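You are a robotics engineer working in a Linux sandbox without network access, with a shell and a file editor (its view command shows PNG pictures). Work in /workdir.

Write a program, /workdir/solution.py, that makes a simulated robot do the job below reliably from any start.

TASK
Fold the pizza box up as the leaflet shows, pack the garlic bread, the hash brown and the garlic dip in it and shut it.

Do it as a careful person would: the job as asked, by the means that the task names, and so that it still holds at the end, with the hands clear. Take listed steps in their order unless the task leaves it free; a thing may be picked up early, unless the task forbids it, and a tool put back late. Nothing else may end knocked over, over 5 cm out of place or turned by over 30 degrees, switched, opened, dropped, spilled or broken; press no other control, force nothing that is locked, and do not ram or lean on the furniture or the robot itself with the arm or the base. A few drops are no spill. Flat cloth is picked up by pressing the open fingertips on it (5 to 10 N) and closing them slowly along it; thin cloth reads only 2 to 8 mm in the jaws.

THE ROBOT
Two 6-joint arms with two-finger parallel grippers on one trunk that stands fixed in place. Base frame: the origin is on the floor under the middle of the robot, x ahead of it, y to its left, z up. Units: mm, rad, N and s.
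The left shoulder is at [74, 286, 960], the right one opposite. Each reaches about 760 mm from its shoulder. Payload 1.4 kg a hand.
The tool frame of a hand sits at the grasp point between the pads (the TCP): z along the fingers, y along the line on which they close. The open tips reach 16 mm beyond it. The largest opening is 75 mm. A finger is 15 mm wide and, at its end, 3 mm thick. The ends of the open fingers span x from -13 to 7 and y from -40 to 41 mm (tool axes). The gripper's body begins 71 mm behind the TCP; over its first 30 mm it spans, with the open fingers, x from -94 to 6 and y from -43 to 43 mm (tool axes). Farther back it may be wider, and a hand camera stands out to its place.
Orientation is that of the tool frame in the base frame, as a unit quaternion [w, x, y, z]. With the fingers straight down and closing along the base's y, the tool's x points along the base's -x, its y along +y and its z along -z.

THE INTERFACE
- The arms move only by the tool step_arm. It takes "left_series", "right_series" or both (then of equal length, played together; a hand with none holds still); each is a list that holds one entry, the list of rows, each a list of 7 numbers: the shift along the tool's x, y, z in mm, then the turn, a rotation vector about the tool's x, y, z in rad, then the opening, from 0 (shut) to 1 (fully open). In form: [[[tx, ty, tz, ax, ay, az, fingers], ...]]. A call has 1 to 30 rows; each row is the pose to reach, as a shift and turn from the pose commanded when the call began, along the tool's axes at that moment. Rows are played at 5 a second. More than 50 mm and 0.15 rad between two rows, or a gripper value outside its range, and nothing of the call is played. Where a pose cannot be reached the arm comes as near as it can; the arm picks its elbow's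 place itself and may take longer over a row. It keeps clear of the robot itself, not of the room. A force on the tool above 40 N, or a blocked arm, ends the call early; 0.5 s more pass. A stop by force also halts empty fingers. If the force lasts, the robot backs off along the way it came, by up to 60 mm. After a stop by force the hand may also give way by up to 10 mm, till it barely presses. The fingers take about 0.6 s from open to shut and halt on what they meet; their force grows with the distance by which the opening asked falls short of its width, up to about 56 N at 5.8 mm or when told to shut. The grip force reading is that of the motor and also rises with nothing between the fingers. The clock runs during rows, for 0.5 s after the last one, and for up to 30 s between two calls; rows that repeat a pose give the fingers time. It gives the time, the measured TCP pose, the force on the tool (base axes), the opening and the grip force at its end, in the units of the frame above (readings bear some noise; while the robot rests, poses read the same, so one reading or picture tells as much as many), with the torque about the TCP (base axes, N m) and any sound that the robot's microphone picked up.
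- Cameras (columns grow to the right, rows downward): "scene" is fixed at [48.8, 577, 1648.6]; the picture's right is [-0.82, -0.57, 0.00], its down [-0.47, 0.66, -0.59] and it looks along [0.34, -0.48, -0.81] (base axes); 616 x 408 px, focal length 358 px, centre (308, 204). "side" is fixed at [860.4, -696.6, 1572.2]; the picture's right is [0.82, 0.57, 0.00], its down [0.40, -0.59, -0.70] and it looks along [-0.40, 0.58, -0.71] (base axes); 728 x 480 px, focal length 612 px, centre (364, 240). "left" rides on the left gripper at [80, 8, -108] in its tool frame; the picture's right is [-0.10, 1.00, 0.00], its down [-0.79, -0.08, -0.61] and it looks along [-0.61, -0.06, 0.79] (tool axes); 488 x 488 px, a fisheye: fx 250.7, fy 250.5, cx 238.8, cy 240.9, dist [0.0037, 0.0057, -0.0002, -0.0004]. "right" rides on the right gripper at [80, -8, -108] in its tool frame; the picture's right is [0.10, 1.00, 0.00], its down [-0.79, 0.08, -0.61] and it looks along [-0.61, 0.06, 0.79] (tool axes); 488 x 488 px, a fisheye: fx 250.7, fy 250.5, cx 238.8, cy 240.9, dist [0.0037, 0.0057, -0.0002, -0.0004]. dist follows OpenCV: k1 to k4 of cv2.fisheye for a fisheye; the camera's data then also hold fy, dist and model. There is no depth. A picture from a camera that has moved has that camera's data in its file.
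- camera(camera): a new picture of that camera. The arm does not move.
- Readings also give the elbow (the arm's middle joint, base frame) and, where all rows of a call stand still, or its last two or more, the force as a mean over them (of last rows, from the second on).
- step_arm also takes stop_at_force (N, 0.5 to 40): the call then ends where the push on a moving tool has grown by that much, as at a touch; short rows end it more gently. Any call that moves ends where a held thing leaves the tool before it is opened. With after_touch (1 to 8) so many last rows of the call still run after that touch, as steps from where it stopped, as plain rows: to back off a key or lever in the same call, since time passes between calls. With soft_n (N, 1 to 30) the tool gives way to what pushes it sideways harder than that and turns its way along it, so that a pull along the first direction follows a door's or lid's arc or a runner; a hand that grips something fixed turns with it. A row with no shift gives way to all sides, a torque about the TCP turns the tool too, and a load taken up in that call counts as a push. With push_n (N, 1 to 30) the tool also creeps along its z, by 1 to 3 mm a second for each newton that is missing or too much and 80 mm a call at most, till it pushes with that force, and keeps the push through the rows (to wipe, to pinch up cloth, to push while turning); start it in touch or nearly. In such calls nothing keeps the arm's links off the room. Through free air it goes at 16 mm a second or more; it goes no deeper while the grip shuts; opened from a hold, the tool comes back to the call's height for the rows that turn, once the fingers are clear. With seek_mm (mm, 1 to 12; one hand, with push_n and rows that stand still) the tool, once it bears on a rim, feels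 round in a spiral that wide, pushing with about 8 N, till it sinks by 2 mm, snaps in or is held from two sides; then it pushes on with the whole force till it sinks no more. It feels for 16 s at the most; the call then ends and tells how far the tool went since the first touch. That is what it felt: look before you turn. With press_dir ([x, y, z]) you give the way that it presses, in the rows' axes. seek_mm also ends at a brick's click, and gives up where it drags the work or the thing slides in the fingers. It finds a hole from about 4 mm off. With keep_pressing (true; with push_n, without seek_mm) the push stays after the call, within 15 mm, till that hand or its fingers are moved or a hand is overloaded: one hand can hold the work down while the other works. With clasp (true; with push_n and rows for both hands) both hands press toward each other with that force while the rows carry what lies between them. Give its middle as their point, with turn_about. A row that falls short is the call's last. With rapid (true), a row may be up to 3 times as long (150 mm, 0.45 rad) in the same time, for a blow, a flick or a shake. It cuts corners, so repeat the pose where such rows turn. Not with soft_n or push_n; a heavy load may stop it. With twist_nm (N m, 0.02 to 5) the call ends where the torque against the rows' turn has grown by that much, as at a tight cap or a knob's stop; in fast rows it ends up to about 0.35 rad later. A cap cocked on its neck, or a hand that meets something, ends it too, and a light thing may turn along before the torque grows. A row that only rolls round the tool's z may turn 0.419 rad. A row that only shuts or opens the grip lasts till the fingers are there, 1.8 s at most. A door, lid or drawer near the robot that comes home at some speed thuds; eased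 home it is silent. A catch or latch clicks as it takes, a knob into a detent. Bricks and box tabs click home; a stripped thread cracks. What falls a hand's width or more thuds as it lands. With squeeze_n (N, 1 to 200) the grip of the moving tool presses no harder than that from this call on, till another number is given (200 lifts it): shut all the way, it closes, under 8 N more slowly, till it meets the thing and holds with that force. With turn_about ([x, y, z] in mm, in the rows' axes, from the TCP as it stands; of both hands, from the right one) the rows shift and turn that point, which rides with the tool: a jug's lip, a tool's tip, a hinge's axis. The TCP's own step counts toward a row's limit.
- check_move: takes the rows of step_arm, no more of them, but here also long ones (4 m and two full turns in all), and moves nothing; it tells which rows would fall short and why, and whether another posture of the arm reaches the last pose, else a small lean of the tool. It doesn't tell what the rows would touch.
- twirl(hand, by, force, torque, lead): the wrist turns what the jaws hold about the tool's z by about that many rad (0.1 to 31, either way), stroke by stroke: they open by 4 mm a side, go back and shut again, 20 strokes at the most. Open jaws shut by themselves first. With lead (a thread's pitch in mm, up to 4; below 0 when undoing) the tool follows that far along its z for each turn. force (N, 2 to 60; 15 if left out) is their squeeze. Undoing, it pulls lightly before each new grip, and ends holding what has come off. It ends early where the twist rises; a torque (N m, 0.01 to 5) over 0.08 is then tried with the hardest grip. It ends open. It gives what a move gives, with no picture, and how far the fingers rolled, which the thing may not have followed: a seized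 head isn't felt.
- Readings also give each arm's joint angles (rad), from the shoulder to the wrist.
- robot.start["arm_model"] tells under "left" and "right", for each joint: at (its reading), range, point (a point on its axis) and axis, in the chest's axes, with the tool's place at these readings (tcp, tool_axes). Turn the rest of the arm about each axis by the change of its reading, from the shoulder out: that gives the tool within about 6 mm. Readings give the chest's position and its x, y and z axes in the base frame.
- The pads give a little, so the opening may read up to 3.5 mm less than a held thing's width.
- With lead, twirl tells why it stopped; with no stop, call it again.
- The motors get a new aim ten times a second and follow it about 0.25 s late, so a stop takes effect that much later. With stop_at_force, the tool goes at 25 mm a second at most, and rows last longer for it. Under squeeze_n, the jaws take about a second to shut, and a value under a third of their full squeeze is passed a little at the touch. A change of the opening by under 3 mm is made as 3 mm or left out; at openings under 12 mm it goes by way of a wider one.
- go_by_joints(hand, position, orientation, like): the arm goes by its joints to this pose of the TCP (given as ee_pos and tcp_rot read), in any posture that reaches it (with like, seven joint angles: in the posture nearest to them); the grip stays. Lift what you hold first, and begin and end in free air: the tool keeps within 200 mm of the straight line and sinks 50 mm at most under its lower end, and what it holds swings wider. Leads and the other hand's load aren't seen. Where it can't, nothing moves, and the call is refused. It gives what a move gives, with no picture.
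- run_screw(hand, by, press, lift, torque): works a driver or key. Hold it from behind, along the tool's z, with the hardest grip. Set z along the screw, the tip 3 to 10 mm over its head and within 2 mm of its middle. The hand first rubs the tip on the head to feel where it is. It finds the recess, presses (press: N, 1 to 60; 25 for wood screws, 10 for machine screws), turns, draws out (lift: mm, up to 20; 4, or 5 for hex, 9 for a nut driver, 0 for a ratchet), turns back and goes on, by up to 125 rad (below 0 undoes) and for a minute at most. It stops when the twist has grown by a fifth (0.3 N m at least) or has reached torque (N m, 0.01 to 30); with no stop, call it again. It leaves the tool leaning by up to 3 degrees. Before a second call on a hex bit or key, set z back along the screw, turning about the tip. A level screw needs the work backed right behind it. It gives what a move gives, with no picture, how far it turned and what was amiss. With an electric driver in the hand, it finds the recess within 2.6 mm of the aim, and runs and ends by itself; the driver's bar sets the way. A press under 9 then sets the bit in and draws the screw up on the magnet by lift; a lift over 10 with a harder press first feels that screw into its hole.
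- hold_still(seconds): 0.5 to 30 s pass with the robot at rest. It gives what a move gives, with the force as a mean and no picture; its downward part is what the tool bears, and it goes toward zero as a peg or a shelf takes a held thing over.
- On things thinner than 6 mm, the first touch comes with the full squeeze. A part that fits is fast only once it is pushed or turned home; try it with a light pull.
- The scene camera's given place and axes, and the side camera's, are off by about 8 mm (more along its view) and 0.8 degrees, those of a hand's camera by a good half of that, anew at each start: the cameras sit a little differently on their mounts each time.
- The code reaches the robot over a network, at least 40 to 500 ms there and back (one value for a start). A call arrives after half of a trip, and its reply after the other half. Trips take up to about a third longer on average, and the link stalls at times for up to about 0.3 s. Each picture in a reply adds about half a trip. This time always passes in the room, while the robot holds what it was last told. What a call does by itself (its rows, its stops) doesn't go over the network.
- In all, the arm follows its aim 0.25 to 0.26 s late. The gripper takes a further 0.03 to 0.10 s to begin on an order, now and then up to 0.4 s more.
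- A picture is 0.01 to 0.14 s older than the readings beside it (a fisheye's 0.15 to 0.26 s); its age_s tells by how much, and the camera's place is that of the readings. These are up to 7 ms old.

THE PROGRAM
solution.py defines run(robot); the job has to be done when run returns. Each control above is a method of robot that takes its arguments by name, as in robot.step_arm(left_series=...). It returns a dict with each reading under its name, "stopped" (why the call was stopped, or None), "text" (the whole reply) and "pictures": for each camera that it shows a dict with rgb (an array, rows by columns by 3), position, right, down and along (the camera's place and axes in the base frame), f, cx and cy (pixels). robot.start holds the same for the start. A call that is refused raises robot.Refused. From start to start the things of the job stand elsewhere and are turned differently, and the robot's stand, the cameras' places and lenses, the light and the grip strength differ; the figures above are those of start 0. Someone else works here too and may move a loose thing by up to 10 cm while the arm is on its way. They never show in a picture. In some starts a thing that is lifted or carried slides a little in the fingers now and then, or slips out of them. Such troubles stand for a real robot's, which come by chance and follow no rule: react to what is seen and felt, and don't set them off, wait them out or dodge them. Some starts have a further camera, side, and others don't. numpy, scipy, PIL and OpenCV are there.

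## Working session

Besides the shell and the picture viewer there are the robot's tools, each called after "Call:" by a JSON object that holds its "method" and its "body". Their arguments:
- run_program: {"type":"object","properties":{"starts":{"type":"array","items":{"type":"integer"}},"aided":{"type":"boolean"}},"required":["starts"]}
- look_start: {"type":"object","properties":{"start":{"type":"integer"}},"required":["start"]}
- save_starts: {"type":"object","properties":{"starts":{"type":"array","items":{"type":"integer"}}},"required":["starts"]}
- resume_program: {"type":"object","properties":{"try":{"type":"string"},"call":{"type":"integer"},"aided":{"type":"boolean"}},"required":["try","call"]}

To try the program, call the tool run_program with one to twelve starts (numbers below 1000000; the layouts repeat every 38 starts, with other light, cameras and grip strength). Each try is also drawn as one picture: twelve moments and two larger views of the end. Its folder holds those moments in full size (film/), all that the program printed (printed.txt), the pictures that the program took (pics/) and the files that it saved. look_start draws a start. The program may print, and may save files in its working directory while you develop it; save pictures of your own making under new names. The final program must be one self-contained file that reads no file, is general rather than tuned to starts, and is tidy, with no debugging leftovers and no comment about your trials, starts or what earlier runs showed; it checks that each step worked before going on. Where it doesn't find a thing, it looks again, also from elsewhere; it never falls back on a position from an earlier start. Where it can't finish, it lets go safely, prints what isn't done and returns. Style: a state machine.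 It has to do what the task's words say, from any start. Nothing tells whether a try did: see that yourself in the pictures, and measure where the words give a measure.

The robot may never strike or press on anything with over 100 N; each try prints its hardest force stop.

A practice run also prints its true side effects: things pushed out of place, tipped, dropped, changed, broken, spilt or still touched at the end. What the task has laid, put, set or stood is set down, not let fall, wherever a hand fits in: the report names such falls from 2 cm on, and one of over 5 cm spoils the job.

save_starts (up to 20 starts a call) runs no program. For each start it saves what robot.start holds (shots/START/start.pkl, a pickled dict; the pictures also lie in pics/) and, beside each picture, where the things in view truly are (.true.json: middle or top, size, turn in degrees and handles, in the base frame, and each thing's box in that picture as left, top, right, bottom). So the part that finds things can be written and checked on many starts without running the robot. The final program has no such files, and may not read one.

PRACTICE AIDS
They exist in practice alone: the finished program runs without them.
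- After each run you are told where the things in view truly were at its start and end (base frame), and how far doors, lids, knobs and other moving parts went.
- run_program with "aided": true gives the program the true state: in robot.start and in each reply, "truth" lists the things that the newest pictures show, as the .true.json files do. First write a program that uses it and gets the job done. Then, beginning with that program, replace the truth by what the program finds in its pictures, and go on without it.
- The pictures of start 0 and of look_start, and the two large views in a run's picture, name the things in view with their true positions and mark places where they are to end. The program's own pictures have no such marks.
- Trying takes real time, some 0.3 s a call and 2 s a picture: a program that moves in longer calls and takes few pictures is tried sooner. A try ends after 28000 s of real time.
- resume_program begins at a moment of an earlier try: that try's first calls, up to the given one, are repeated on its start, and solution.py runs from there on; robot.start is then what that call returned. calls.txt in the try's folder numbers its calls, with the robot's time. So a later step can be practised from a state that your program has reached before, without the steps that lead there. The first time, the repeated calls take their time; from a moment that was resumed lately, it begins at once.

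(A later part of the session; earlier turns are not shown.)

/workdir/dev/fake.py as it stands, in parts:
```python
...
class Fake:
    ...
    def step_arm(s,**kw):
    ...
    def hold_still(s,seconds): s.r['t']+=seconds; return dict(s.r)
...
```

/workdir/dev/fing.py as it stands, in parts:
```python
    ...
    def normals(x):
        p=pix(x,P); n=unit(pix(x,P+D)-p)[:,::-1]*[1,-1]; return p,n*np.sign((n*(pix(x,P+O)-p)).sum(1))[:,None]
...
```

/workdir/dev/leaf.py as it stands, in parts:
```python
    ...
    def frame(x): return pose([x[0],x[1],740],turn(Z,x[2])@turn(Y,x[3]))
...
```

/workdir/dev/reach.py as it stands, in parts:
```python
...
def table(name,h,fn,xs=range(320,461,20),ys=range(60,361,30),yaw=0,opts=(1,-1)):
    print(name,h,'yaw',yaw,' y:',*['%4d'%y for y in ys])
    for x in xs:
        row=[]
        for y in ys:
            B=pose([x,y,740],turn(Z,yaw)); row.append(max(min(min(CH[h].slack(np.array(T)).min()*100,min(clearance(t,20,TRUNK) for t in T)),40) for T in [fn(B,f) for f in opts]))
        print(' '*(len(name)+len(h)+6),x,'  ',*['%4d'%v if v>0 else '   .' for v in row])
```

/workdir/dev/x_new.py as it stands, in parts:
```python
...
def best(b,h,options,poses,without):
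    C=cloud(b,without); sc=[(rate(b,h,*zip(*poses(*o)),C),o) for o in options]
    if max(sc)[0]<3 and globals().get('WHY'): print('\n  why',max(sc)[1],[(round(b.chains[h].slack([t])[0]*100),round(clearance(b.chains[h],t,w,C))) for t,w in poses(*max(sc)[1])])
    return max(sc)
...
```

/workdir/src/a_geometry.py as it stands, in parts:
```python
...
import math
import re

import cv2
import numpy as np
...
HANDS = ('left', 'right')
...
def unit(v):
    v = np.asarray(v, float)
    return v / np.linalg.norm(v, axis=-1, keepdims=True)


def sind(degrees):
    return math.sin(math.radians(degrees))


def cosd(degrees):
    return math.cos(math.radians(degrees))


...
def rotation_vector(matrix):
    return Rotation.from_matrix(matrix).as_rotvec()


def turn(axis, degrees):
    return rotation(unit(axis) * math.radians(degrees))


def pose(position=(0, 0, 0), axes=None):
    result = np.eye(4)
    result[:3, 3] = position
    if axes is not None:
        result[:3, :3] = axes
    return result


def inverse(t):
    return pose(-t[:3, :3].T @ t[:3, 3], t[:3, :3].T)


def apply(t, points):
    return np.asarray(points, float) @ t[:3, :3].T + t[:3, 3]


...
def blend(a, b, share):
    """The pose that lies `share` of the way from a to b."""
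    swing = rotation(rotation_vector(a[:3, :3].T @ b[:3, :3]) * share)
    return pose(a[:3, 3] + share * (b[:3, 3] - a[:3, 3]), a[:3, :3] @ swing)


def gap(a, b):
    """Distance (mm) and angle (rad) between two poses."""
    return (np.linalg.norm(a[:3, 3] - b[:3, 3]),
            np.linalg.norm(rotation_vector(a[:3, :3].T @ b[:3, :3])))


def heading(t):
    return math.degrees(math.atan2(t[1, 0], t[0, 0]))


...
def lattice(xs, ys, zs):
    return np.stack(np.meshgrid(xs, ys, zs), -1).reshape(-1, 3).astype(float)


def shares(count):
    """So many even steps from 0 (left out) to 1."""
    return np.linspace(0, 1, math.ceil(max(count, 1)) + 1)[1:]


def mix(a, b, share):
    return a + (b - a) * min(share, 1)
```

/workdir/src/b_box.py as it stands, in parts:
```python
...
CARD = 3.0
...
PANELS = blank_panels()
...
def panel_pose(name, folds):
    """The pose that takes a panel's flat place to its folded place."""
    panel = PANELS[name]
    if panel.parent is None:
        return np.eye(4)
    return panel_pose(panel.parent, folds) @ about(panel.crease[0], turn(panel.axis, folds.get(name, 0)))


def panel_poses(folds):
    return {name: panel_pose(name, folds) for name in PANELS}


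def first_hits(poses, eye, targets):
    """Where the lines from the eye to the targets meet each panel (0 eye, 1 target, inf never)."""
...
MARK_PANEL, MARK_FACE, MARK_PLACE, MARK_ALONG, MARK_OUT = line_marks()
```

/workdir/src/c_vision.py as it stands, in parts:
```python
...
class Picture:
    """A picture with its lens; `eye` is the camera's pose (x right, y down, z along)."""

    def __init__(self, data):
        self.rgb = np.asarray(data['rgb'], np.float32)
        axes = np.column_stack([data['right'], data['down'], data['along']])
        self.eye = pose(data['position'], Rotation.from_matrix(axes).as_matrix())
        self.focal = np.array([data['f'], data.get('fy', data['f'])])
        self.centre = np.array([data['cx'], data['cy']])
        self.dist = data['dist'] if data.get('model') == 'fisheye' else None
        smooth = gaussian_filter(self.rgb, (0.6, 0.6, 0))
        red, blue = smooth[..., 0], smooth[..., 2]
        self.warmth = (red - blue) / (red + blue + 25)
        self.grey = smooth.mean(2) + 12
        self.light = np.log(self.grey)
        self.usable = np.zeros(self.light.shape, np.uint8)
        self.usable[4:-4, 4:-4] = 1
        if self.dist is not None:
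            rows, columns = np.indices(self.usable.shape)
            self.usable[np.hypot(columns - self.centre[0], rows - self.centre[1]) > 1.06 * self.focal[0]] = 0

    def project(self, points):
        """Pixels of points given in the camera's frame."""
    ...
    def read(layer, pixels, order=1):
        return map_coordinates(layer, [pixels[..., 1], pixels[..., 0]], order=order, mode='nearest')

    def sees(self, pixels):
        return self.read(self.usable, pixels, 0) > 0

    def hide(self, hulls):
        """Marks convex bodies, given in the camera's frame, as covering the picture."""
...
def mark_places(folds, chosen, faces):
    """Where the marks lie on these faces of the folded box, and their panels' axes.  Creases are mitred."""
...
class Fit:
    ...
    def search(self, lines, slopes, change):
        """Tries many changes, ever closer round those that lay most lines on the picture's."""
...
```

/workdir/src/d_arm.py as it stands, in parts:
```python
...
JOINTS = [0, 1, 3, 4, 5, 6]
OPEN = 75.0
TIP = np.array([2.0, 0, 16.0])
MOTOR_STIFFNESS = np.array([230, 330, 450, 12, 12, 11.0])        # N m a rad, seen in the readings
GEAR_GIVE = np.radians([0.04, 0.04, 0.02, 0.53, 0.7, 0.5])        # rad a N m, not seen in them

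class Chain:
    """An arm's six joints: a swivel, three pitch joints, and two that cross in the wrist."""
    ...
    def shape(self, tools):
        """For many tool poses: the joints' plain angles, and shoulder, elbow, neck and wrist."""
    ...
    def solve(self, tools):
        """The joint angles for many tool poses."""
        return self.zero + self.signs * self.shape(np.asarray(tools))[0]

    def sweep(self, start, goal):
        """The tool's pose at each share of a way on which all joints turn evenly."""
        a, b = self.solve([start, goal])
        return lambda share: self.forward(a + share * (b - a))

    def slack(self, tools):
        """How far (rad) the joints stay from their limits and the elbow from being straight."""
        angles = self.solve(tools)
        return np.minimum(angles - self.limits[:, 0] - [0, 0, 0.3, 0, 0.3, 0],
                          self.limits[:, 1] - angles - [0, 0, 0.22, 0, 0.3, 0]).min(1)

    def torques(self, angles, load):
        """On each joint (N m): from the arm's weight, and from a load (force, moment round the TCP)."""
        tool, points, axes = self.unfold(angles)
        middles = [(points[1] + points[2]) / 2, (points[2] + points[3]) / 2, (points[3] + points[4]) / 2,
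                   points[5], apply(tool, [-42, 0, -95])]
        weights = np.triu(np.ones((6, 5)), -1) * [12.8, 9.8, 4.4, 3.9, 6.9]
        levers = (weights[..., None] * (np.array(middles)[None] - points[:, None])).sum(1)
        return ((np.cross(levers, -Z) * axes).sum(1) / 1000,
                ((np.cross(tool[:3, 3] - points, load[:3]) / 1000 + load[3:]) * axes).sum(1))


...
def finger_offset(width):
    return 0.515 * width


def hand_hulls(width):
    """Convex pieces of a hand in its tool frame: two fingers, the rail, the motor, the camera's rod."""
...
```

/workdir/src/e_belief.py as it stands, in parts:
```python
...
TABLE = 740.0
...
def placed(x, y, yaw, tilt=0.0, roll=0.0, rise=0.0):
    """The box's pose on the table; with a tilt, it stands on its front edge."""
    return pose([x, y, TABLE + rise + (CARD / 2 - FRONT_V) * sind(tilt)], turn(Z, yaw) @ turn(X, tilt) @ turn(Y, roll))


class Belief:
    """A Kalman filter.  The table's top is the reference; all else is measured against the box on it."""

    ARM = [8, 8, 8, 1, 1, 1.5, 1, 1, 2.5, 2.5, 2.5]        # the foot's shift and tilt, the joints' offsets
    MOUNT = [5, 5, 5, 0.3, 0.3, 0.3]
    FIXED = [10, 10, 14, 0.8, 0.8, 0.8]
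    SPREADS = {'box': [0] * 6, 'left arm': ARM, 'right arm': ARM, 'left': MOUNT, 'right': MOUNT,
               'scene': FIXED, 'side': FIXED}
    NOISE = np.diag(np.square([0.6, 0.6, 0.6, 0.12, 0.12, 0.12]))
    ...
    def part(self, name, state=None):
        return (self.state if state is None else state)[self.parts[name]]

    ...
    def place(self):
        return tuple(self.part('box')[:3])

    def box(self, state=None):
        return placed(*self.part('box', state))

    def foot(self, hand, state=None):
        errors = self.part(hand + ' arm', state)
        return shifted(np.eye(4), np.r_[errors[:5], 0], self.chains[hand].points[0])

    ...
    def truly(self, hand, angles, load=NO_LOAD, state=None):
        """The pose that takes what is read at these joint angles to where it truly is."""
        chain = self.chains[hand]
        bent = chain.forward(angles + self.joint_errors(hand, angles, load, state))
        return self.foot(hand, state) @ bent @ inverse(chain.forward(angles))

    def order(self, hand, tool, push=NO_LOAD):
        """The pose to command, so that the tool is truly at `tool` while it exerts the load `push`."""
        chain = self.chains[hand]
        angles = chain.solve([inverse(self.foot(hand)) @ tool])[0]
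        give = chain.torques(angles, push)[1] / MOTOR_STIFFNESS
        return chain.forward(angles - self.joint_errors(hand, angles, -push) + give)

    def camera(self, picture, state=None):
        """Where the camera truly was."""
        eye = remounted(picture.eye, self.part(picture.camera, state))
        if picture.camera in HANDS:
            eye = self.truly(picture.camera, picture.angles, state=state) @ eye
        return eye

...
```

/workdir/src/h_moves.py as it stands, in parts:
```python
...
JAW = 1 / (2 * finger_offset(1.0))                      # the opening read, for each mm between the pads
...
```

```bash
cd /workdir; rm src/h_moves.py; python3 - <<'P'
def sub(f,a,b):
    s=open(f).read(); assert a in s,(f,a); open(f,'w').write(s.replace(a,b,1))
sub('src/a_geometry.py','import re\n','import re\nfrom collections import Counter, namedtuple\n')
s=open('src/d_arm.py').read(); a=s.index('    def slack('); b=s.index('    def torques(')
s=s[:a]+'''    def slack(self, angles):
        """How far (rad) the joints stay from their limits and the elbow from being straight."""
        return np.minimum(angles - self.limits[:, 0] - [0, 0, 0.3, 0, 0.3, 0],
                          self.limits[:, 1] - angles - [0, 0, 0.22, 0, 0.3, 0]).min()

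'''+s[b:]
s=s.replace("TIP = np.array([2.0, 0, 16.0])\n","TIP = np.array([2.0, 0, 16.0])\nJAW = 0.97                                                        # the opening read, for each mm between the pads\n")
s=s.replace("    return 0.515 * width\n","    return width / JAW / 2\n")
open('src/d_arm.py','w').write(s)
sub('src/e_belief.py','''    def camera(self, picture''','''    def slack(self, hand, tool):
        chain = self.chains[hand]
        return chain.slack(chain.solve([inverse(self.foot(hand)) @ tool])[0] - np.radians(self.part(hand + ' arm')[5:]))

    def camera(self, picture''')
sub('src/e_belief.py','''class Belief:''','''def place_of(box):
    """The inverse of `placed`, with the yaw between -270 and 90."""
    yaw, tilt, roll = Rotation.from_matrix(box[:3, :3]).as_euler('ZXY', degrees=True)
    place = np.array([*box[:2, 3], (yaw + 270) % 360 - 270, tilt, roll, 0])
    place[5] = box[2, 3] - placed(*place)[2, 3]
    return place


class Belief:''')
sub('src/e_belief.py',"return tuple(self.part('box')[:3])","return self.part('box')[:3].copy()")
sub('src/c_vision.py','''    def __init__(self, data):
''','''    def __init__(self, data, camera=None, angles=None):
        self.camera, self.angles = camera, angles
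''')
P
cat > src/f_robot.py <<'E'


# --------------------------------------------------------------------------
# Moving the arms
# --------------------------------------------------------------------------

class Failed(Exception):
    """A step did not work."""


def at_tip(point, axes, tip=TIP):
    """The tool pose with these axes whose fingertip is at the point."""
    return pose(np.asarray(point, float) - axes @ tip, axes)


class Stop:
    """A true tool pose on a hand's way.

    The joints are soft, so the command leads by as much as makes the point `tip` exert the force `push`.
    The way there takes `rows` rows or more, of `pace` mm at most; it is straight, or a `swing` of the joints.
    """

    def __init__(self, tool, opening=None, push=(0, 0, 0), tip=TIP, rows=1, pace=46, swing=False):
        self.tool, self.opening, self.push, self.tip = tool, opening, np.asarray(push, float), tip
        self.rows, self.pace, self.swing = rows, pace, swing


def read_pose(reply, hand):
    w, x, y, z = reply[hand + '_tcp_rot']
    return pose(reply[hand + '_ee_pos'], Rotation.from_quat([x, y, z, w]).as_matrix())


class Body:
    """The robot, moved in true places by way of the belief."""

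    def __init__(self, robot):
        self.robot, self.reply = robot, robot.start
        start = robot.start
        self.chains = {hand: Chain(start['arm_model'][hand], np.array(start['chest position'])) for hand in HANDS}
        self.belief = Belief(self.chains)
        self.commands = {hand: read_pose(start, hand) for hand in HANDS}
        self.openings = {hand: start[hand + '_gripper_width'] for hand in HANDS}
        self.barred = {hand: [] for hand in HANDS}        # poses that an arm has refused to reach
        self.clicks = 0

    def angles(self, hand):
        return np.array(self.reply[hand + '_joint angles'])[JOINTS]

    def width(self, hand):
        return self.reply[hand + '_gripper_width']

    def load(self, hand):
        return np.r_[self.reply[hand + '_force'], self.reply[hand + '_moment']]

    def tool(self, hand):
        return self.belief.truly(hand, self.angles(hand), self.load(hand)) @ read_pose(self.reply, hand)

    def note(self, reply):
        self.reply = reply
        self.clicks += reply['text'].count('click')

    def wait(self, seconds):
        self.note(self.robot.hold_still(seconds=seconds))

    def play(self, hand, commands, openings, gripping=True, **options):
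        """Sends commanded poses, one a row.  Unless `gripping`, it is no fault if the jaws lose touch."""
        while commands:
            steps = [inverse(self.commands[hand]) @ command for command in commands[:30]]
            rows = [[*step[:3, 3].tolist(), *rotation_vector(step[:3, :3]).tolist(), float(np.clip(width / OPEN, 0, 1))]
                    for step, width in zip(steps, openings)]
            self.note(self.robot.step_arm(**{hand + '_series': [rows]}, **options))
            short = [line for line in self.reply['text'].split('\n') if 'out of reach' in line]
            trouble = self.reply['stopped'] or ''.join(short)
            row = re.search(r'row (\d+)', trouble)
            done = int(row.group(1)) if row else len(rows)
            reached, self.openings[hand] = commands[done - 1], openings[done - 1]
            self.commands[hand] = read_pose(self.reply, hand) if trouble else reached
            commands, openings = commands[done:], openings[done:]
            if short:
                self.barred[hand].append(reached)
            if trouble and (gripping or 'held thing left' not in trouble):
                raise Failed(f'the {hand} arm stopped: {trouble}')
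            if trouble:
                commands = [blend(self.commands[hand], reached, share) for share in shares(3)] + commands
                openings = [self.openings[hand]] * 3 + openings

    def trace(self, hand, stops, **options):
        """Goes from one Stop to the next."""
        chain, commands, openings = self.chains[hand], [self.commands[hand]], [self.openings[hand]]
        for stop in stops:
            load = np.r_[stop.push, np.cross(stop.tool[:3, :3] @ stop.tip, stop.push) / 1000]
            start, goal = commands[-1], self.belief.order(hand, stop.tool, load)
            way = chain.sweep(start, goal) if stop.swing else lambda share: blend(start, goal, share)
            fine = [way(share) for share in np.linspace(0, 1, 7)]
            longest = (np.array([gap(a, b) for a, b in zip(fine, fine[1:])]) / [stop.pace, 0.135]).max()
            count = max(stop.rows, math.ceil(6 * longest))
            commands += [way(share) for share in shares(count)]
            openings += [openings[-1] if stop.opening is None else stop.opening] * count
        self.play(hand, commands[1:], openings[1:], **options)

    def expect_width(self, hand, low, high, what):
        if not low < self.width(hand) < high:
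            raise Failed(f'the {hand} hand does not hold the {what} (opening {self.width(hand):.0f} mm)')
E
cat > src/g_space.py <<'E'


# --------------------------------------------------------------------------
# Room for the hands and the box.  Whatever stands above the table is a cloud of points.
# --------------------------------------------------------------------------

def post(x, y, radius, low, high):
    return np.array([(x + radius * cosd(a), y + radius * sind(a), z)
                     for a in range(0, 360, 30) for z in np.arange(low, high + 1, 20)])


SHELF_FRONT, SHELF_END, SHELF_LOW, SHELF_HIGH = 174, 425, 790, 862        # the beam that carries the arms
SHELF_LENGTH = np.linspace(-SHELF_END, SHELF_END, 71)
TRUNK = np.vstack([lattice([SHELF_FRONT], SHELF_LENGTH, np.linspace(SHELF_LOW, SHELF_HIGH, 3)),
                   lattice(np.arange(60, SHELF_FRONT, 20), SHELF_LENGTH[::2], [SHELF_HIGH]),
                   post(60, 300, 74, 860, 1000), post(60, -300, 74, 860, 1000), post(-40, 0, 45, 860, 1400)])

LEAFLET_FACE = turn(Y, 30)
LEAFLET = lattice([0], np.linspace(-225, 225, 24), np.linspace(0, 310, 17)) @ LEAFLET_FACE.T - 12 * X
BOARD_TOP = TABLE + 10
BOARD = lattice(np.linspace(-145, 145, 16), np.linspace(-108, 108, 12), [BOARD_TOP - TABLE])

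Food = namedtuple('Food', 'length width height squareness hues saturation slot')
FOODS = {'garlic bread': Food(104, 49, 21, 2.6, (70, 92), 0.36, (42, 5)),
         'hash brown': Food(76, 48, 18, 4.5, (48, 71), 0.56, (-42, 42)),
         'garlic dip': Food(53, 53, 28, 2.0, (115, 175), 0.07, (-42, -40))}


def food_outline(food, grown=0.0):
    round_ = np.array([(cosd(a), sind(a)) for a in range(0, 360, 12)])
    half = np.array([food.length, food.width]) / 2 + grown
    return np.c_[half * round_ / np.linalg.norm(round_, food.squareness, axis=1, keepdims=True), np.zeros(len(round_))]


def food_cloud(food, at):
    rings = ((0, food.height / 3), (0, food.height), (-12, food.height))
    return apply(at, np.vstack([food_outline(food, grown) + height * Z for grown, height in rings]))


def panel_points(panel, spacing):
    ring = np.vstack([np.linspace(a, b, 1 + math.ceil(np.linalg.norm(b - a) / 6))[:-1]
                      for a, b in zip(panel.hull, np.roll(panel.hull, -1, 0))])
    low, high = panel.hull.min(0), panel.hull.max(0)
    inner = lattice(np.arange(low[0], high[0], spacing), np.arange(low[1], high[1], spacing), [0])[:, :2]
    inner = inner[(inner @ panel.normals.T < panel.offsets - 2).all(1)]
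    return np.c_[np.vstack([ring, inner]), np.full(len(ring) + len(inner), CARD / 2)]


PANEL_POINTS = {name: panel_points(panel, 16) for name, panel in PANELS.items()}


def box_cloud(box, folds, without=()):
    return np.vstack([box[:3, 3]] + [apply(box @ panel_pose(name, folds), points)
                                     for name, points in PANEL_POINTS.items() if name not in without])


class Room:
    """What stands round the box: the table's edge, the leaflet, the board, and the food on it."""

    def __init__(self):
        self.edge, self.leaflet, self.board, self.foods = SHELF_FRONT, None, None, {}
        self.update()

    def update(self):
        self.fixed = np.vstack([TRUNK] + [apply(at, cloud) for at, cloud in ((self.leaflet, LEAFLET), (self.board, BOARD))
                                          if at is not None])
        self.cloud = self.without(None)
        self.tree = cKDTree(self.cloud)

    def without(self, food):
        return np.vstack([self.fixed] + [food_cloud(FOODS[name], at) for name, at in self.foods.items() if name != food])

    def box_margin(self, box, folds, held):
        """How far the box stays from all else and, unless it is held, from toppling off the table."""
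        cloud = box_cloud(box, folds)
        free = self.tree.query(cloud[::2], distance_upper_bound=40)[0].min() - 14
        return free if held else min(free, cloud[:, 0].mean() - self.edge - 40)


FINGER_PLANES = [ConvexHull(hull).equations for hull in hand_hulls(0)[2:4]]
BODY_PLANES = [ConvexHull(hull).equations for hull in hand_hulls(0)[4:]]
BODY_CORNERS = np.vstack(hand_hulls(0)[4:])
WRIST_BLOCKS = np.array([[(-34, -34, -32), (96, 34, 52)], [(-42, -44, 30), (42, 44, 112)]], float)


def wrist_pose(chain, tool):
    _, _, neck, wrist = chain.shape(tool[None])[1][0]
    side, up = unit(np.cross(Z, wrist - chain.points[0])), unit(neck - wrist)
    return pose(wrist, np.column_stack([np.cross(side, up), side, up]))


def arm_hulls(chain, tool, width):
    """Convex pieces of a whole arm, in the base frame."""
    _, elbow, neck, _ = chain.shape(tool[None])[1][0]
    ball = 38 * np.vstack([np.eye(3), -np.eye(3)])
    return ([apply(tool, hull) for hull in hand_hulls(width)]
            + [apply(wrist_pose(chain, tool), lattice(*block.T)) for block in WRIST_BLOCKS]
            + [np.vstack([elbow + ball, neck + ball])])


def filled(hulls):
    """Points all through convex pieces."""
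    return np.vstack([mix(a, b, share) for hull in hulls for a, b in itertools.combinations(hull, 2)
                      for share in (0, 0.33, 0.67, 1)])


def clearance(chain, tool, width, cloud):
    """How far (mm, up to 40) a hand and its wrist stay from the cloud, and all but the fingers from the table."""
    wrist = wrist_pose(chain, tool)
    cloud = cloud[cloud[:, 2] > TABLE + CARD]
    points = apply(inverse(wrist), cloud)
    room = min(40.0, apply(tool, BODY_CORNERS)[:, 2].min() - TABLE - CARD, wrist[2, 3] - TABLE - 45,
               *(np.maximum(low - points, points - high).max(1).min() for low, high in WRIST_BLOCKS))
    points = apply(inverse(tool), cloud)
    points = points[(np.abs(points - [0, 0, -75]) < [140, 105, 132]).all(1)]
    if len(points):
        folded = np.c_[points[:, 0], np.abs(points[:, 1]) - finger_offset(width), points[:, 2]]
        for planes, spots in [(p, folded) for p in FINGER_PLANES] + [(p, points) for p in BODY_PLANES]:
            room = min(room, (spots @ planes[:, :3].T + planes[:, 3]).max(1).min())
    return room
E
cat > src/h_survey.py <<'E'


# --------------------------------------------------------------------------
# Finding things.  A view is a picture with its camera's pose in the base frame.
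# --------------------------------------------------------------------------

def seen(view, layer, points):
    """A layer's values at points of the room, and whether the picture shows them."""
    picture, eye = view
    points = apply(inverse(eye), points)
    pixels = picture.project(points)
    return picture.read(layer, pixels), picture.sees(pixels) & (points[..., 2] > 0)


def coloured(picture, hues, least, most=np.inf):
    """1 where a picture has a hue (degrees) and a saturation within these bounds, -1 where it has not."""
    tint = -np.diff(np.log(gaussian_filter(picture.rgb, (0.6, 0.6, 0)) + 12), axis=2)
    greys = tint[(picture.grey > 60) & (np.linalg.norm(tint, axis=2) < 0.2)]
    tint -= np.median(greys, 0) if len(greys) else 0
    hue, saturation = np.degrees(np.arctan2(tint[..., 1], tint[..., 0])) % 360, np.linalg.norm(tint, axis=2)
    within = (hues[0] < hue) & (hue < hues[1]) & (least < saturation) & (saturation < most)
    return gaussian_filter(np.where(within, 1.0, -1.0), 0.7)


def brownness(picture):
    return coloured(picture, (35, 85), 0.14, 0.62)


def find_pattern(views, layers, inside, outside, middle, reach, step=(18, 18, 6)):
    """The (x, y, yaw) within `reach` of `middle` that lays the points `inside` on the layers, and not those `outside`.

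    Also gives how well they agree, from -1 to 1, in the view that shows them best.
    """
    points, step = np.vstack([inside, outside]), np.array(step, float)
    weights = np.r_[np.full(len(inside), 0.5 / len(inside)), np.full(len(outside), -0.5 / len(outside))]
    for _ in range(3):
        xs, ys, yaws = (m + s * np.arange(-(r // s), r // s + 1) for m, r, s in zip(middle, reach, step))
        shifts = lattice(xs, ys, [TABLE])
        scores = np.array([[np.prod(seen(view, layer, shifts[:, None] + points @ turn(Z, yaw).T), 0) @ weights
                            for view, layer in zip(views, layers)] for yaw in yaws])
        turned, moved = np.unravel_index(scores.sum(1).argmax(), (len(yaws), len(shifts)))
        middle, reach, step = [*shifts[moved, :2], yaws[turned]], np.minimum(1.4 * step, reach), step / 3
    return np.array(middle), scores[turned, :, moved].max()


def find_box(view, folds, middle, reach):
    """Looks for the box's silhouette."""
    eye = apply(inverse(placed(*middle)), view[1][:3, 3])
    chosen = np.flatnonzero(MARK_FACE <= 0)[::3]
    rim, axes = mark_places(folds, chosen, 0 * chosen)
    aside = unit(np.cross(np.einsum('nij,nj->ni', axes, MARK_ALONG[chosen]), rim - eye))
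    points = np.vstack([rim + k * aside for k in (-14, 14)])
    on_card = np.isfinite(first_hits(panel_poses(folds), eye, points).min(0))
    return find_pattern([view], [brownness(view[0])], points[on_card][::2], points[~on_card], middle, reach)


def find_food(view, food, foot, middle, reach):
    """Looks for the outline of a food that stands at the height `foot`; gives its pose and the agreement."""
    layer = coloured(view[0], food.hues, food.saturation)
    level = (foot - TABLE + food.height * (0.6 if food.squareness > 4 else 1)) * Z
    inside, outside = (np.vstack([food_outline(food, grown)[k % 2::2] for k, grown in enumerate(rings)]) + level
                       for rings in ((-14, -7, -3), (2, 6, 12)))
    place, score = find_pattern([view], [layer], inside, outside, [*middle, 0],
                                (reach, reach, 90 * (food.length > food.width)), (12, 12, 18))
    return pose([*place[:2], foot], turn(Z, place[2])), score


DRAWINGS = [(a, h) for a in (-152, -54, 49, 153) for h in (134, 221)] + [(-100, 45), (102, 45)]


def find_leaflet(views):
    """Looks for the leaflet's drawings and the paper between them; gives the middle of its foot."""
    brown = [(0, a + da, h + dh) for a, h in DRAWINGS for da, dh in ((-17, 0), (17, 0), (0, 7), (0, -9))]
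    plain = ([(0, a, h) for a in (-200, -102, 0, 102, 200) for h in (100, 165, 180, 255)]
             + [(0, a, h) for a in (-180, -30, 0, 25, 185) for h in (15, 45, 75)]
             + [(0, a, h) for a in (-152, -52, 52, 152) for h in (93, 183, 270)])
    return find_pattern(views, [brownness(picture) for picture, _ in views],
                        brown @ LEAFLET_FACE.T, plain @ LEAFLET_FACE.T, (700, 150, 0), (220, 330, 36))


def find_table_edge(views, limit):
    """The x of the table's front edge: the farthest long line short of `limit` in the table's plane."""
    xs, ys = np.arange(130, 400, 2.0), np.arange(-280, 600, 8.0)
    points = lattice(xs, ys, [TABLE]).reshape(len(ys), len(xs), 3)
    strength = np.zeros(len(xs))
    for view in views:
        light, shown = seen(view, view[0].light, points)
        shown &= seen(view, brownness(view[0]), points)[0] < 0
        eye = view[1][:3, 3]
        for height in (SHELF_LOW, SHELF_HIGH):
            spots = points + (eye - points) * (height - TABLE) / (eye[2] - TABLE)
            shown &= (spots[..., 0] > SHELF_FRONT + 8) | (np.abs(spots[..., 1]) > SHELF_END + 15)
        clear = maximum_filter1d(~shown, 11, 1, mode='constant', cval=1) == 0
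        steps = (np.roll(light, -3, 1) - np.roll(light, 3, 1)) * clear * (xs < limit)
        strength += np.abs(np.median(steps.reshape(-1, 10, len(xs)), 1)).clip(0, 0.2).mean(0) / len(views)
    return xs[strength >= 0.7 * strength.max()].max() - 3 if strength.max() > 0.025 else SHELF_FRONT, strength.max()
E
cat > dev/t_survey.py <<'E'
exec(open('/workdir/dev/lib.py').read())
L=pickle.load(open('dev/layouts.pkl','rb')); R=pickle.load(open('dev/room.pkl','rb'))
E={310:(3,4,6,11,14,18,26,27,28,36),260:(0,5,9,10,12,13,19,21,25,31,33,37),210:(2,7,15,16,17,20,30,32,34,35),160:(1,8,22,23,24,29)}
for i in range(38):
    s=pickle.load(open(f'shots/{i}/start.pkl','rb')); t=L[i]['pizza box']; true=np.array([*t['centre'][:2],t['yaw']])
    P={c:Picture(s['pictures'][c]) for c in('scene','left','side')}; back=inverse(P['left'].eye)@read_pose(s,'left'); P['left'].hide([apply(back,h) for h in hand_hulls(75)[:6]]); out=[]; t0=time.time()
    for c in('scene','left'):
        at,sc=find_box((P[c],P[c].eye),{},(420,150,0),(200,250,60)); out+=['%.0f %.2f|'%(abs(at-true).max(),sc)]
    V=[(P[c],e) for c,e in zip(('scene','side'),R[i]['eyes'])]
    at,sc=find_leaflet(V); out.append('leaf %.0f %.2f|'%(abs(at-R[i]['leaf']).max(),sc))
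    for k,f in FOODS.items():
        for v in V:
            T,sc=find_food(v,f,750,(480,-250),260); e=np.linalg.norm(T[:2,3]-L[i][k]['centre'][:2]); out.append('%.0f/%.0f/%.2f'%(e,(heading(T)-L[i][k]['yaw']+90)%180-90 if k!='garlic dip' else 0,sc))
    print(i,*out,'%.1fs'%(time.time()-t0))
E
OMP_NUM_THREADS=1 python3 dev/t_survey.py
```

```text
0 9 0.95| 25 0.80| leaf 2 0.87| 4/-1/0.66 2/1/0.87 2/9/0.79 3/1/0.93 43/0/0.05 2/0/0.92 3.1s
1 23 0.97| 16 0.82| leaf 2 0.86| 4/2/0.72 5/2/0.66 4/8/0.78 4/-6/0.72 4/0/0.77 7/0/0.79 2.7s
2 17 0.99| 57 0.78| leaf 2 0.95| 362/69/0.00 15/-29/0.26 273/79/0.00 267/79/0.00 6/0/0.76 12/0/0.64 3.2s
3 20 0.87| 24 0.76| leaf 2 0.93| 4/-1/0.80 6/1/0.68 2/-1/0.91 3/7/0.79 3/0/0.81 15/0/0.05 3.1s
4 13 1.00| 23 0.65| leaf 2 0.87| 3/2/0.63 3/0/0.87 2/2/0.79 2/0/0.97 0/0/0.76 1/0/0.93 2.5s
5 11 1.00| 9 0.74| leaf 1 0.87| 5/1/0.38 1/1/0.78 86/57/0.14 4/-5/0.74 15/0/0.47 5/0/0.76 2.4s
6 22 0.79| 10 0.79| leaf 2 0.86| 0/0/0.85 2/4/0.57 3/0/0.94 3/6/0.70 1/0/0.91 3/0/0.76 2.6s
7 24 0.81| 24 0.72| leaf 4 0.83| 3/1/0.78 23/53/0.36 3/-1/0.88 6/11/0.75 3/0/0.87 3/0/0.76 3.4s
8 14 0.94| 12 0.67| leaf 4 0.87| 3/1/0.73 2/1/0.54 7/9/0.71 4/-5/0.76 3/0/0.70 16/0/0.42 2.6s
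9 11 0.92| 19 0.74| leaf 0 0.90| 256/-31/0.14 355/75/0.00 5/1/0.93 60/-37/0.02 4/0/0.87 7/0/0.74 2.6s
10 8 1.00| 12 0.77| leaf 2 0.91| 4/-5/0.37 2/1/0.77 4/-5/0.30 3/5/0.81 8/0/0.51 1/0/0.75 2.5s
11 4 1.00| 25 0.73| leaf 2 0.82| 3/0/0.70 396/24/0.00 2/2/0.82 20/38/0.31 3/0/0.76 35/0/0.06 2.6s
12 7 0.99| 39 0.76| leaf 2 0.86| 5/6/0.65 48/56/0.31 5/6/0.73 12/80/0.55 1/0/0.69 1/0/0.68 2.6s
13 21 0.99| 25 0.76| leaf 0 0.94| 14/31/0.45 4/-1/0.86 2/5/0.74 4/-5/0.86 3/0/0.74 2/0/0.96 2.4s
14 14 0.86| 4 0.75| leaf 2 0.94| 4/0/0.83 457/40/0.00 3/0/0.92 4/-6/0.80 3/0/0.91 8/0/0.77 2.6s
15 20 0.99| 52 0.71| leaf 4 0.85| 4/0/0.83 16/-28/0.33 2/-2/0.93 86/64/0.21 3/0/0.93 111/0/0.01 2.5s
16 16 0.99| 28 0.83| leaf 1 0.86| 5/1/0.74 7/-9/0.55 2/-9/0.76 2/-1/0.87 2/0/0.75 6/0/0.82 2.5s
17 11 0.99| 26 0.87| leaf 2 0.90| 4/10/0.25 4/2/0.72 3/-8/0.76 6/6/0.76 1/0/0.85 2/0/0.84 2.6s
18 17 1.00| 15 0.73| leaf 2 0.94| 36/4/0.30 0/0/0.84 3/2/0.78 2/-6/0.86 3/0/0.70 3/0/0.92 2.7s
19 26 0.99| 6 0.81| leaf 4 0.91| 2/2/0.73 2/0/0.89 97/18/0.25 2/2/0.94 30/0/0.32 3/0/0.96 2.9s
20 9 1.00| 19 0.75| leaf 4 0.96| 313/-61/0.00 3/-1/0.85 24/1/0.32 4/-1/0.96 2/0/0.80 4/0/0.93 2.8s
21 10 0.81| 14 0.72| leaf 0 0.96| 2/1/0.84 2/1/0.76 3/1/0.93 3/-11/0.57 4/0/0.89 384/0/0.00 2.7s
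22 11 0.98| 16 0.79| leaf 0 0.77| 5/1/0.73 3/-1/0.83 6/5/0.79 1/-1/0.94 3/0/0.78 3/0/0.87 2.4s
23 7 0.97| 20 0.80| leaf 2 0.88| 7/2/0.47 2/-2/0.67 4/0/0.77 3/0/0.75 6/0/0.78 3/0/0.76 2.5s
24 11 1.00| 15 0.84| leaf 2 0.85| 2/2/0.76 3/0/0.86 2/2/0.84 24/82/0.44 3/0/0.78 261/0/0.12 2.4s
25 51 0.89| 17 0.87| leaf 8 0.95| 8/3/0.57 5/3/0.70 9/-5/0.68 4/-1/0.73 10/0/0.62 5/0/0.69 2.6s
26 27 0.98| 28 0.67| leaf 0 0.90| 4/-2/0.58 74/18/0.18 2/14/0.71 1/2/0.75 6/0/0.78 3/0/0.79 3.2s
27 10 1.00| 32 0.66| leaf 2 0.88| 4/2/0.65 3/2/0.81 9/2/0.43 5/4/0.89 14/0/0.48 4/0/0.94 2.5s
28 15 0.99| 23 0.76| leaf 6 0.88| 5/2/0.74 420/-28/0.00 3/2/0.96 470/-18/0.00 3/0/0.96 532/0/0.00 3.6s
29 45 0.94| 29 0.76| leaf 2 0.92| 2/0/0.88 2/0/0.85 3/2/0.90 1/0/0.95 3/0/0.93 3/0/0.92 3.6s
30 27 0.89| 37 0.74| leaf 2 0.96| 1/2/0.74 4/0/0.85 2/0/0.83 2/0/0.98 1/0/0.75 2/0/0.98 3.8s
31 8 1.00| 21 0.68| leaf 2 0.94| 2/3/0.68 35/-29/0.41 3/-3/0.77 1/-3/0.83 2/0/0.78 1/0/0.79 3.7s
32 9 0.87| 35 0.77| leaf 4 0.95| 2/-1/0.77 3/-1/0.68 4/1/0.89 97/-1/0.23 4/0/0.84 6/0/0.60 3.5s
33 17 0.98| 17 0.79| leaf 2 0.94| 3/0/0.69 5/2/0.63 5/4/0.77 101/4/0.19 5/0/0.76 3/0/0.70 2.5s
34 15 0.99| 25 0.83| leaf 2 0.83| 5/-8/0.28 4/0/0.87 3/4/0.78 6/0/0.90 14/0/0.48 3/0/0.96 3.7s
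35 19 0.99| 23 0.79| leaf 0 0.94| 27/44/0.16 3/0/0.90 3/22/0.47 2/-2/0.92 3/0/0.83 1/0/0.94 3.8s
36 12 1.00| 14 0.88| leaf 0 0.90| 3/1/0.70 2/1/0.79 3/-5/0.81 2/-1/0.92 2/0/0.68 2/0/0.91 3.7s
37 7 0.99| 15 0.82| leaf 0 0.94| 2/2/0.63 2/2/0.71 2/8/0.69 3/6/0.76 3/0/0.73 1/0/0.76 3.9s
```

```bash
cd /workdir; ls; ls src dev old; wc -l src/*.py
```

```text
dev
old
pics
runs
shots
solution.py
src
start0
view
dev:
armdata.pkl
base.py
calls.py
camutil.py
cases.py
e1.py
e10.py
e11.py
e12.py
e13.py
e14.py
e15.py
e16.py
e17.py
e18.py
e19.py
e2.py
e20.py
e21.py
e22.py
e23.py
e24.py
e25.py
e26.py
e27.py
e28.py
e29.py
e3.py
e30.py
e31.py
e32.py
e33.py
e34.py
e35.py
e36.py
e4.py
e5.py
e6.py
e7.py
e8.py
e9.py
fake.py
fake2.py
fing.py
fitarm.py
fitarm2.py
fitarm3.py
fitarm4.py
fric.py
last
layouts.pkl
leaf.py
lib.py
lidreach.py
meet.py
mk
mont.py
motor.py
reach.py
rig.py
room.pkl
stiff.py
survey.py
survey2.py
survey3.py
t1.py
t2.py
t3.py
t4.py
t5.py
t6.py
t_edge.py
t_edge2.py
t_fit.py
t_food.py
t_food2.py
t_over.py
t_survey.py
t_wrong.py
t_zoom.py
up.py
x_common.py
x_new.py

old:
lib.py
mk
rig.py
src_v1
x_common.py
x_new.py

src:
a_geometry.py
b_box.py
c_vision.py
d_arm.py
e_belief.py
f_robot.py
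g_space.py
h_survey.py
  110 src/a_geometry.py
  134 src/b_box.py
  236 src/c_vision.py
  158 src/d_arm.py
  131 src/e_belief.py
  103 src/f_robot.py
  120 src/g_space.py
   96 src/h_survey.py
 1088 total
```

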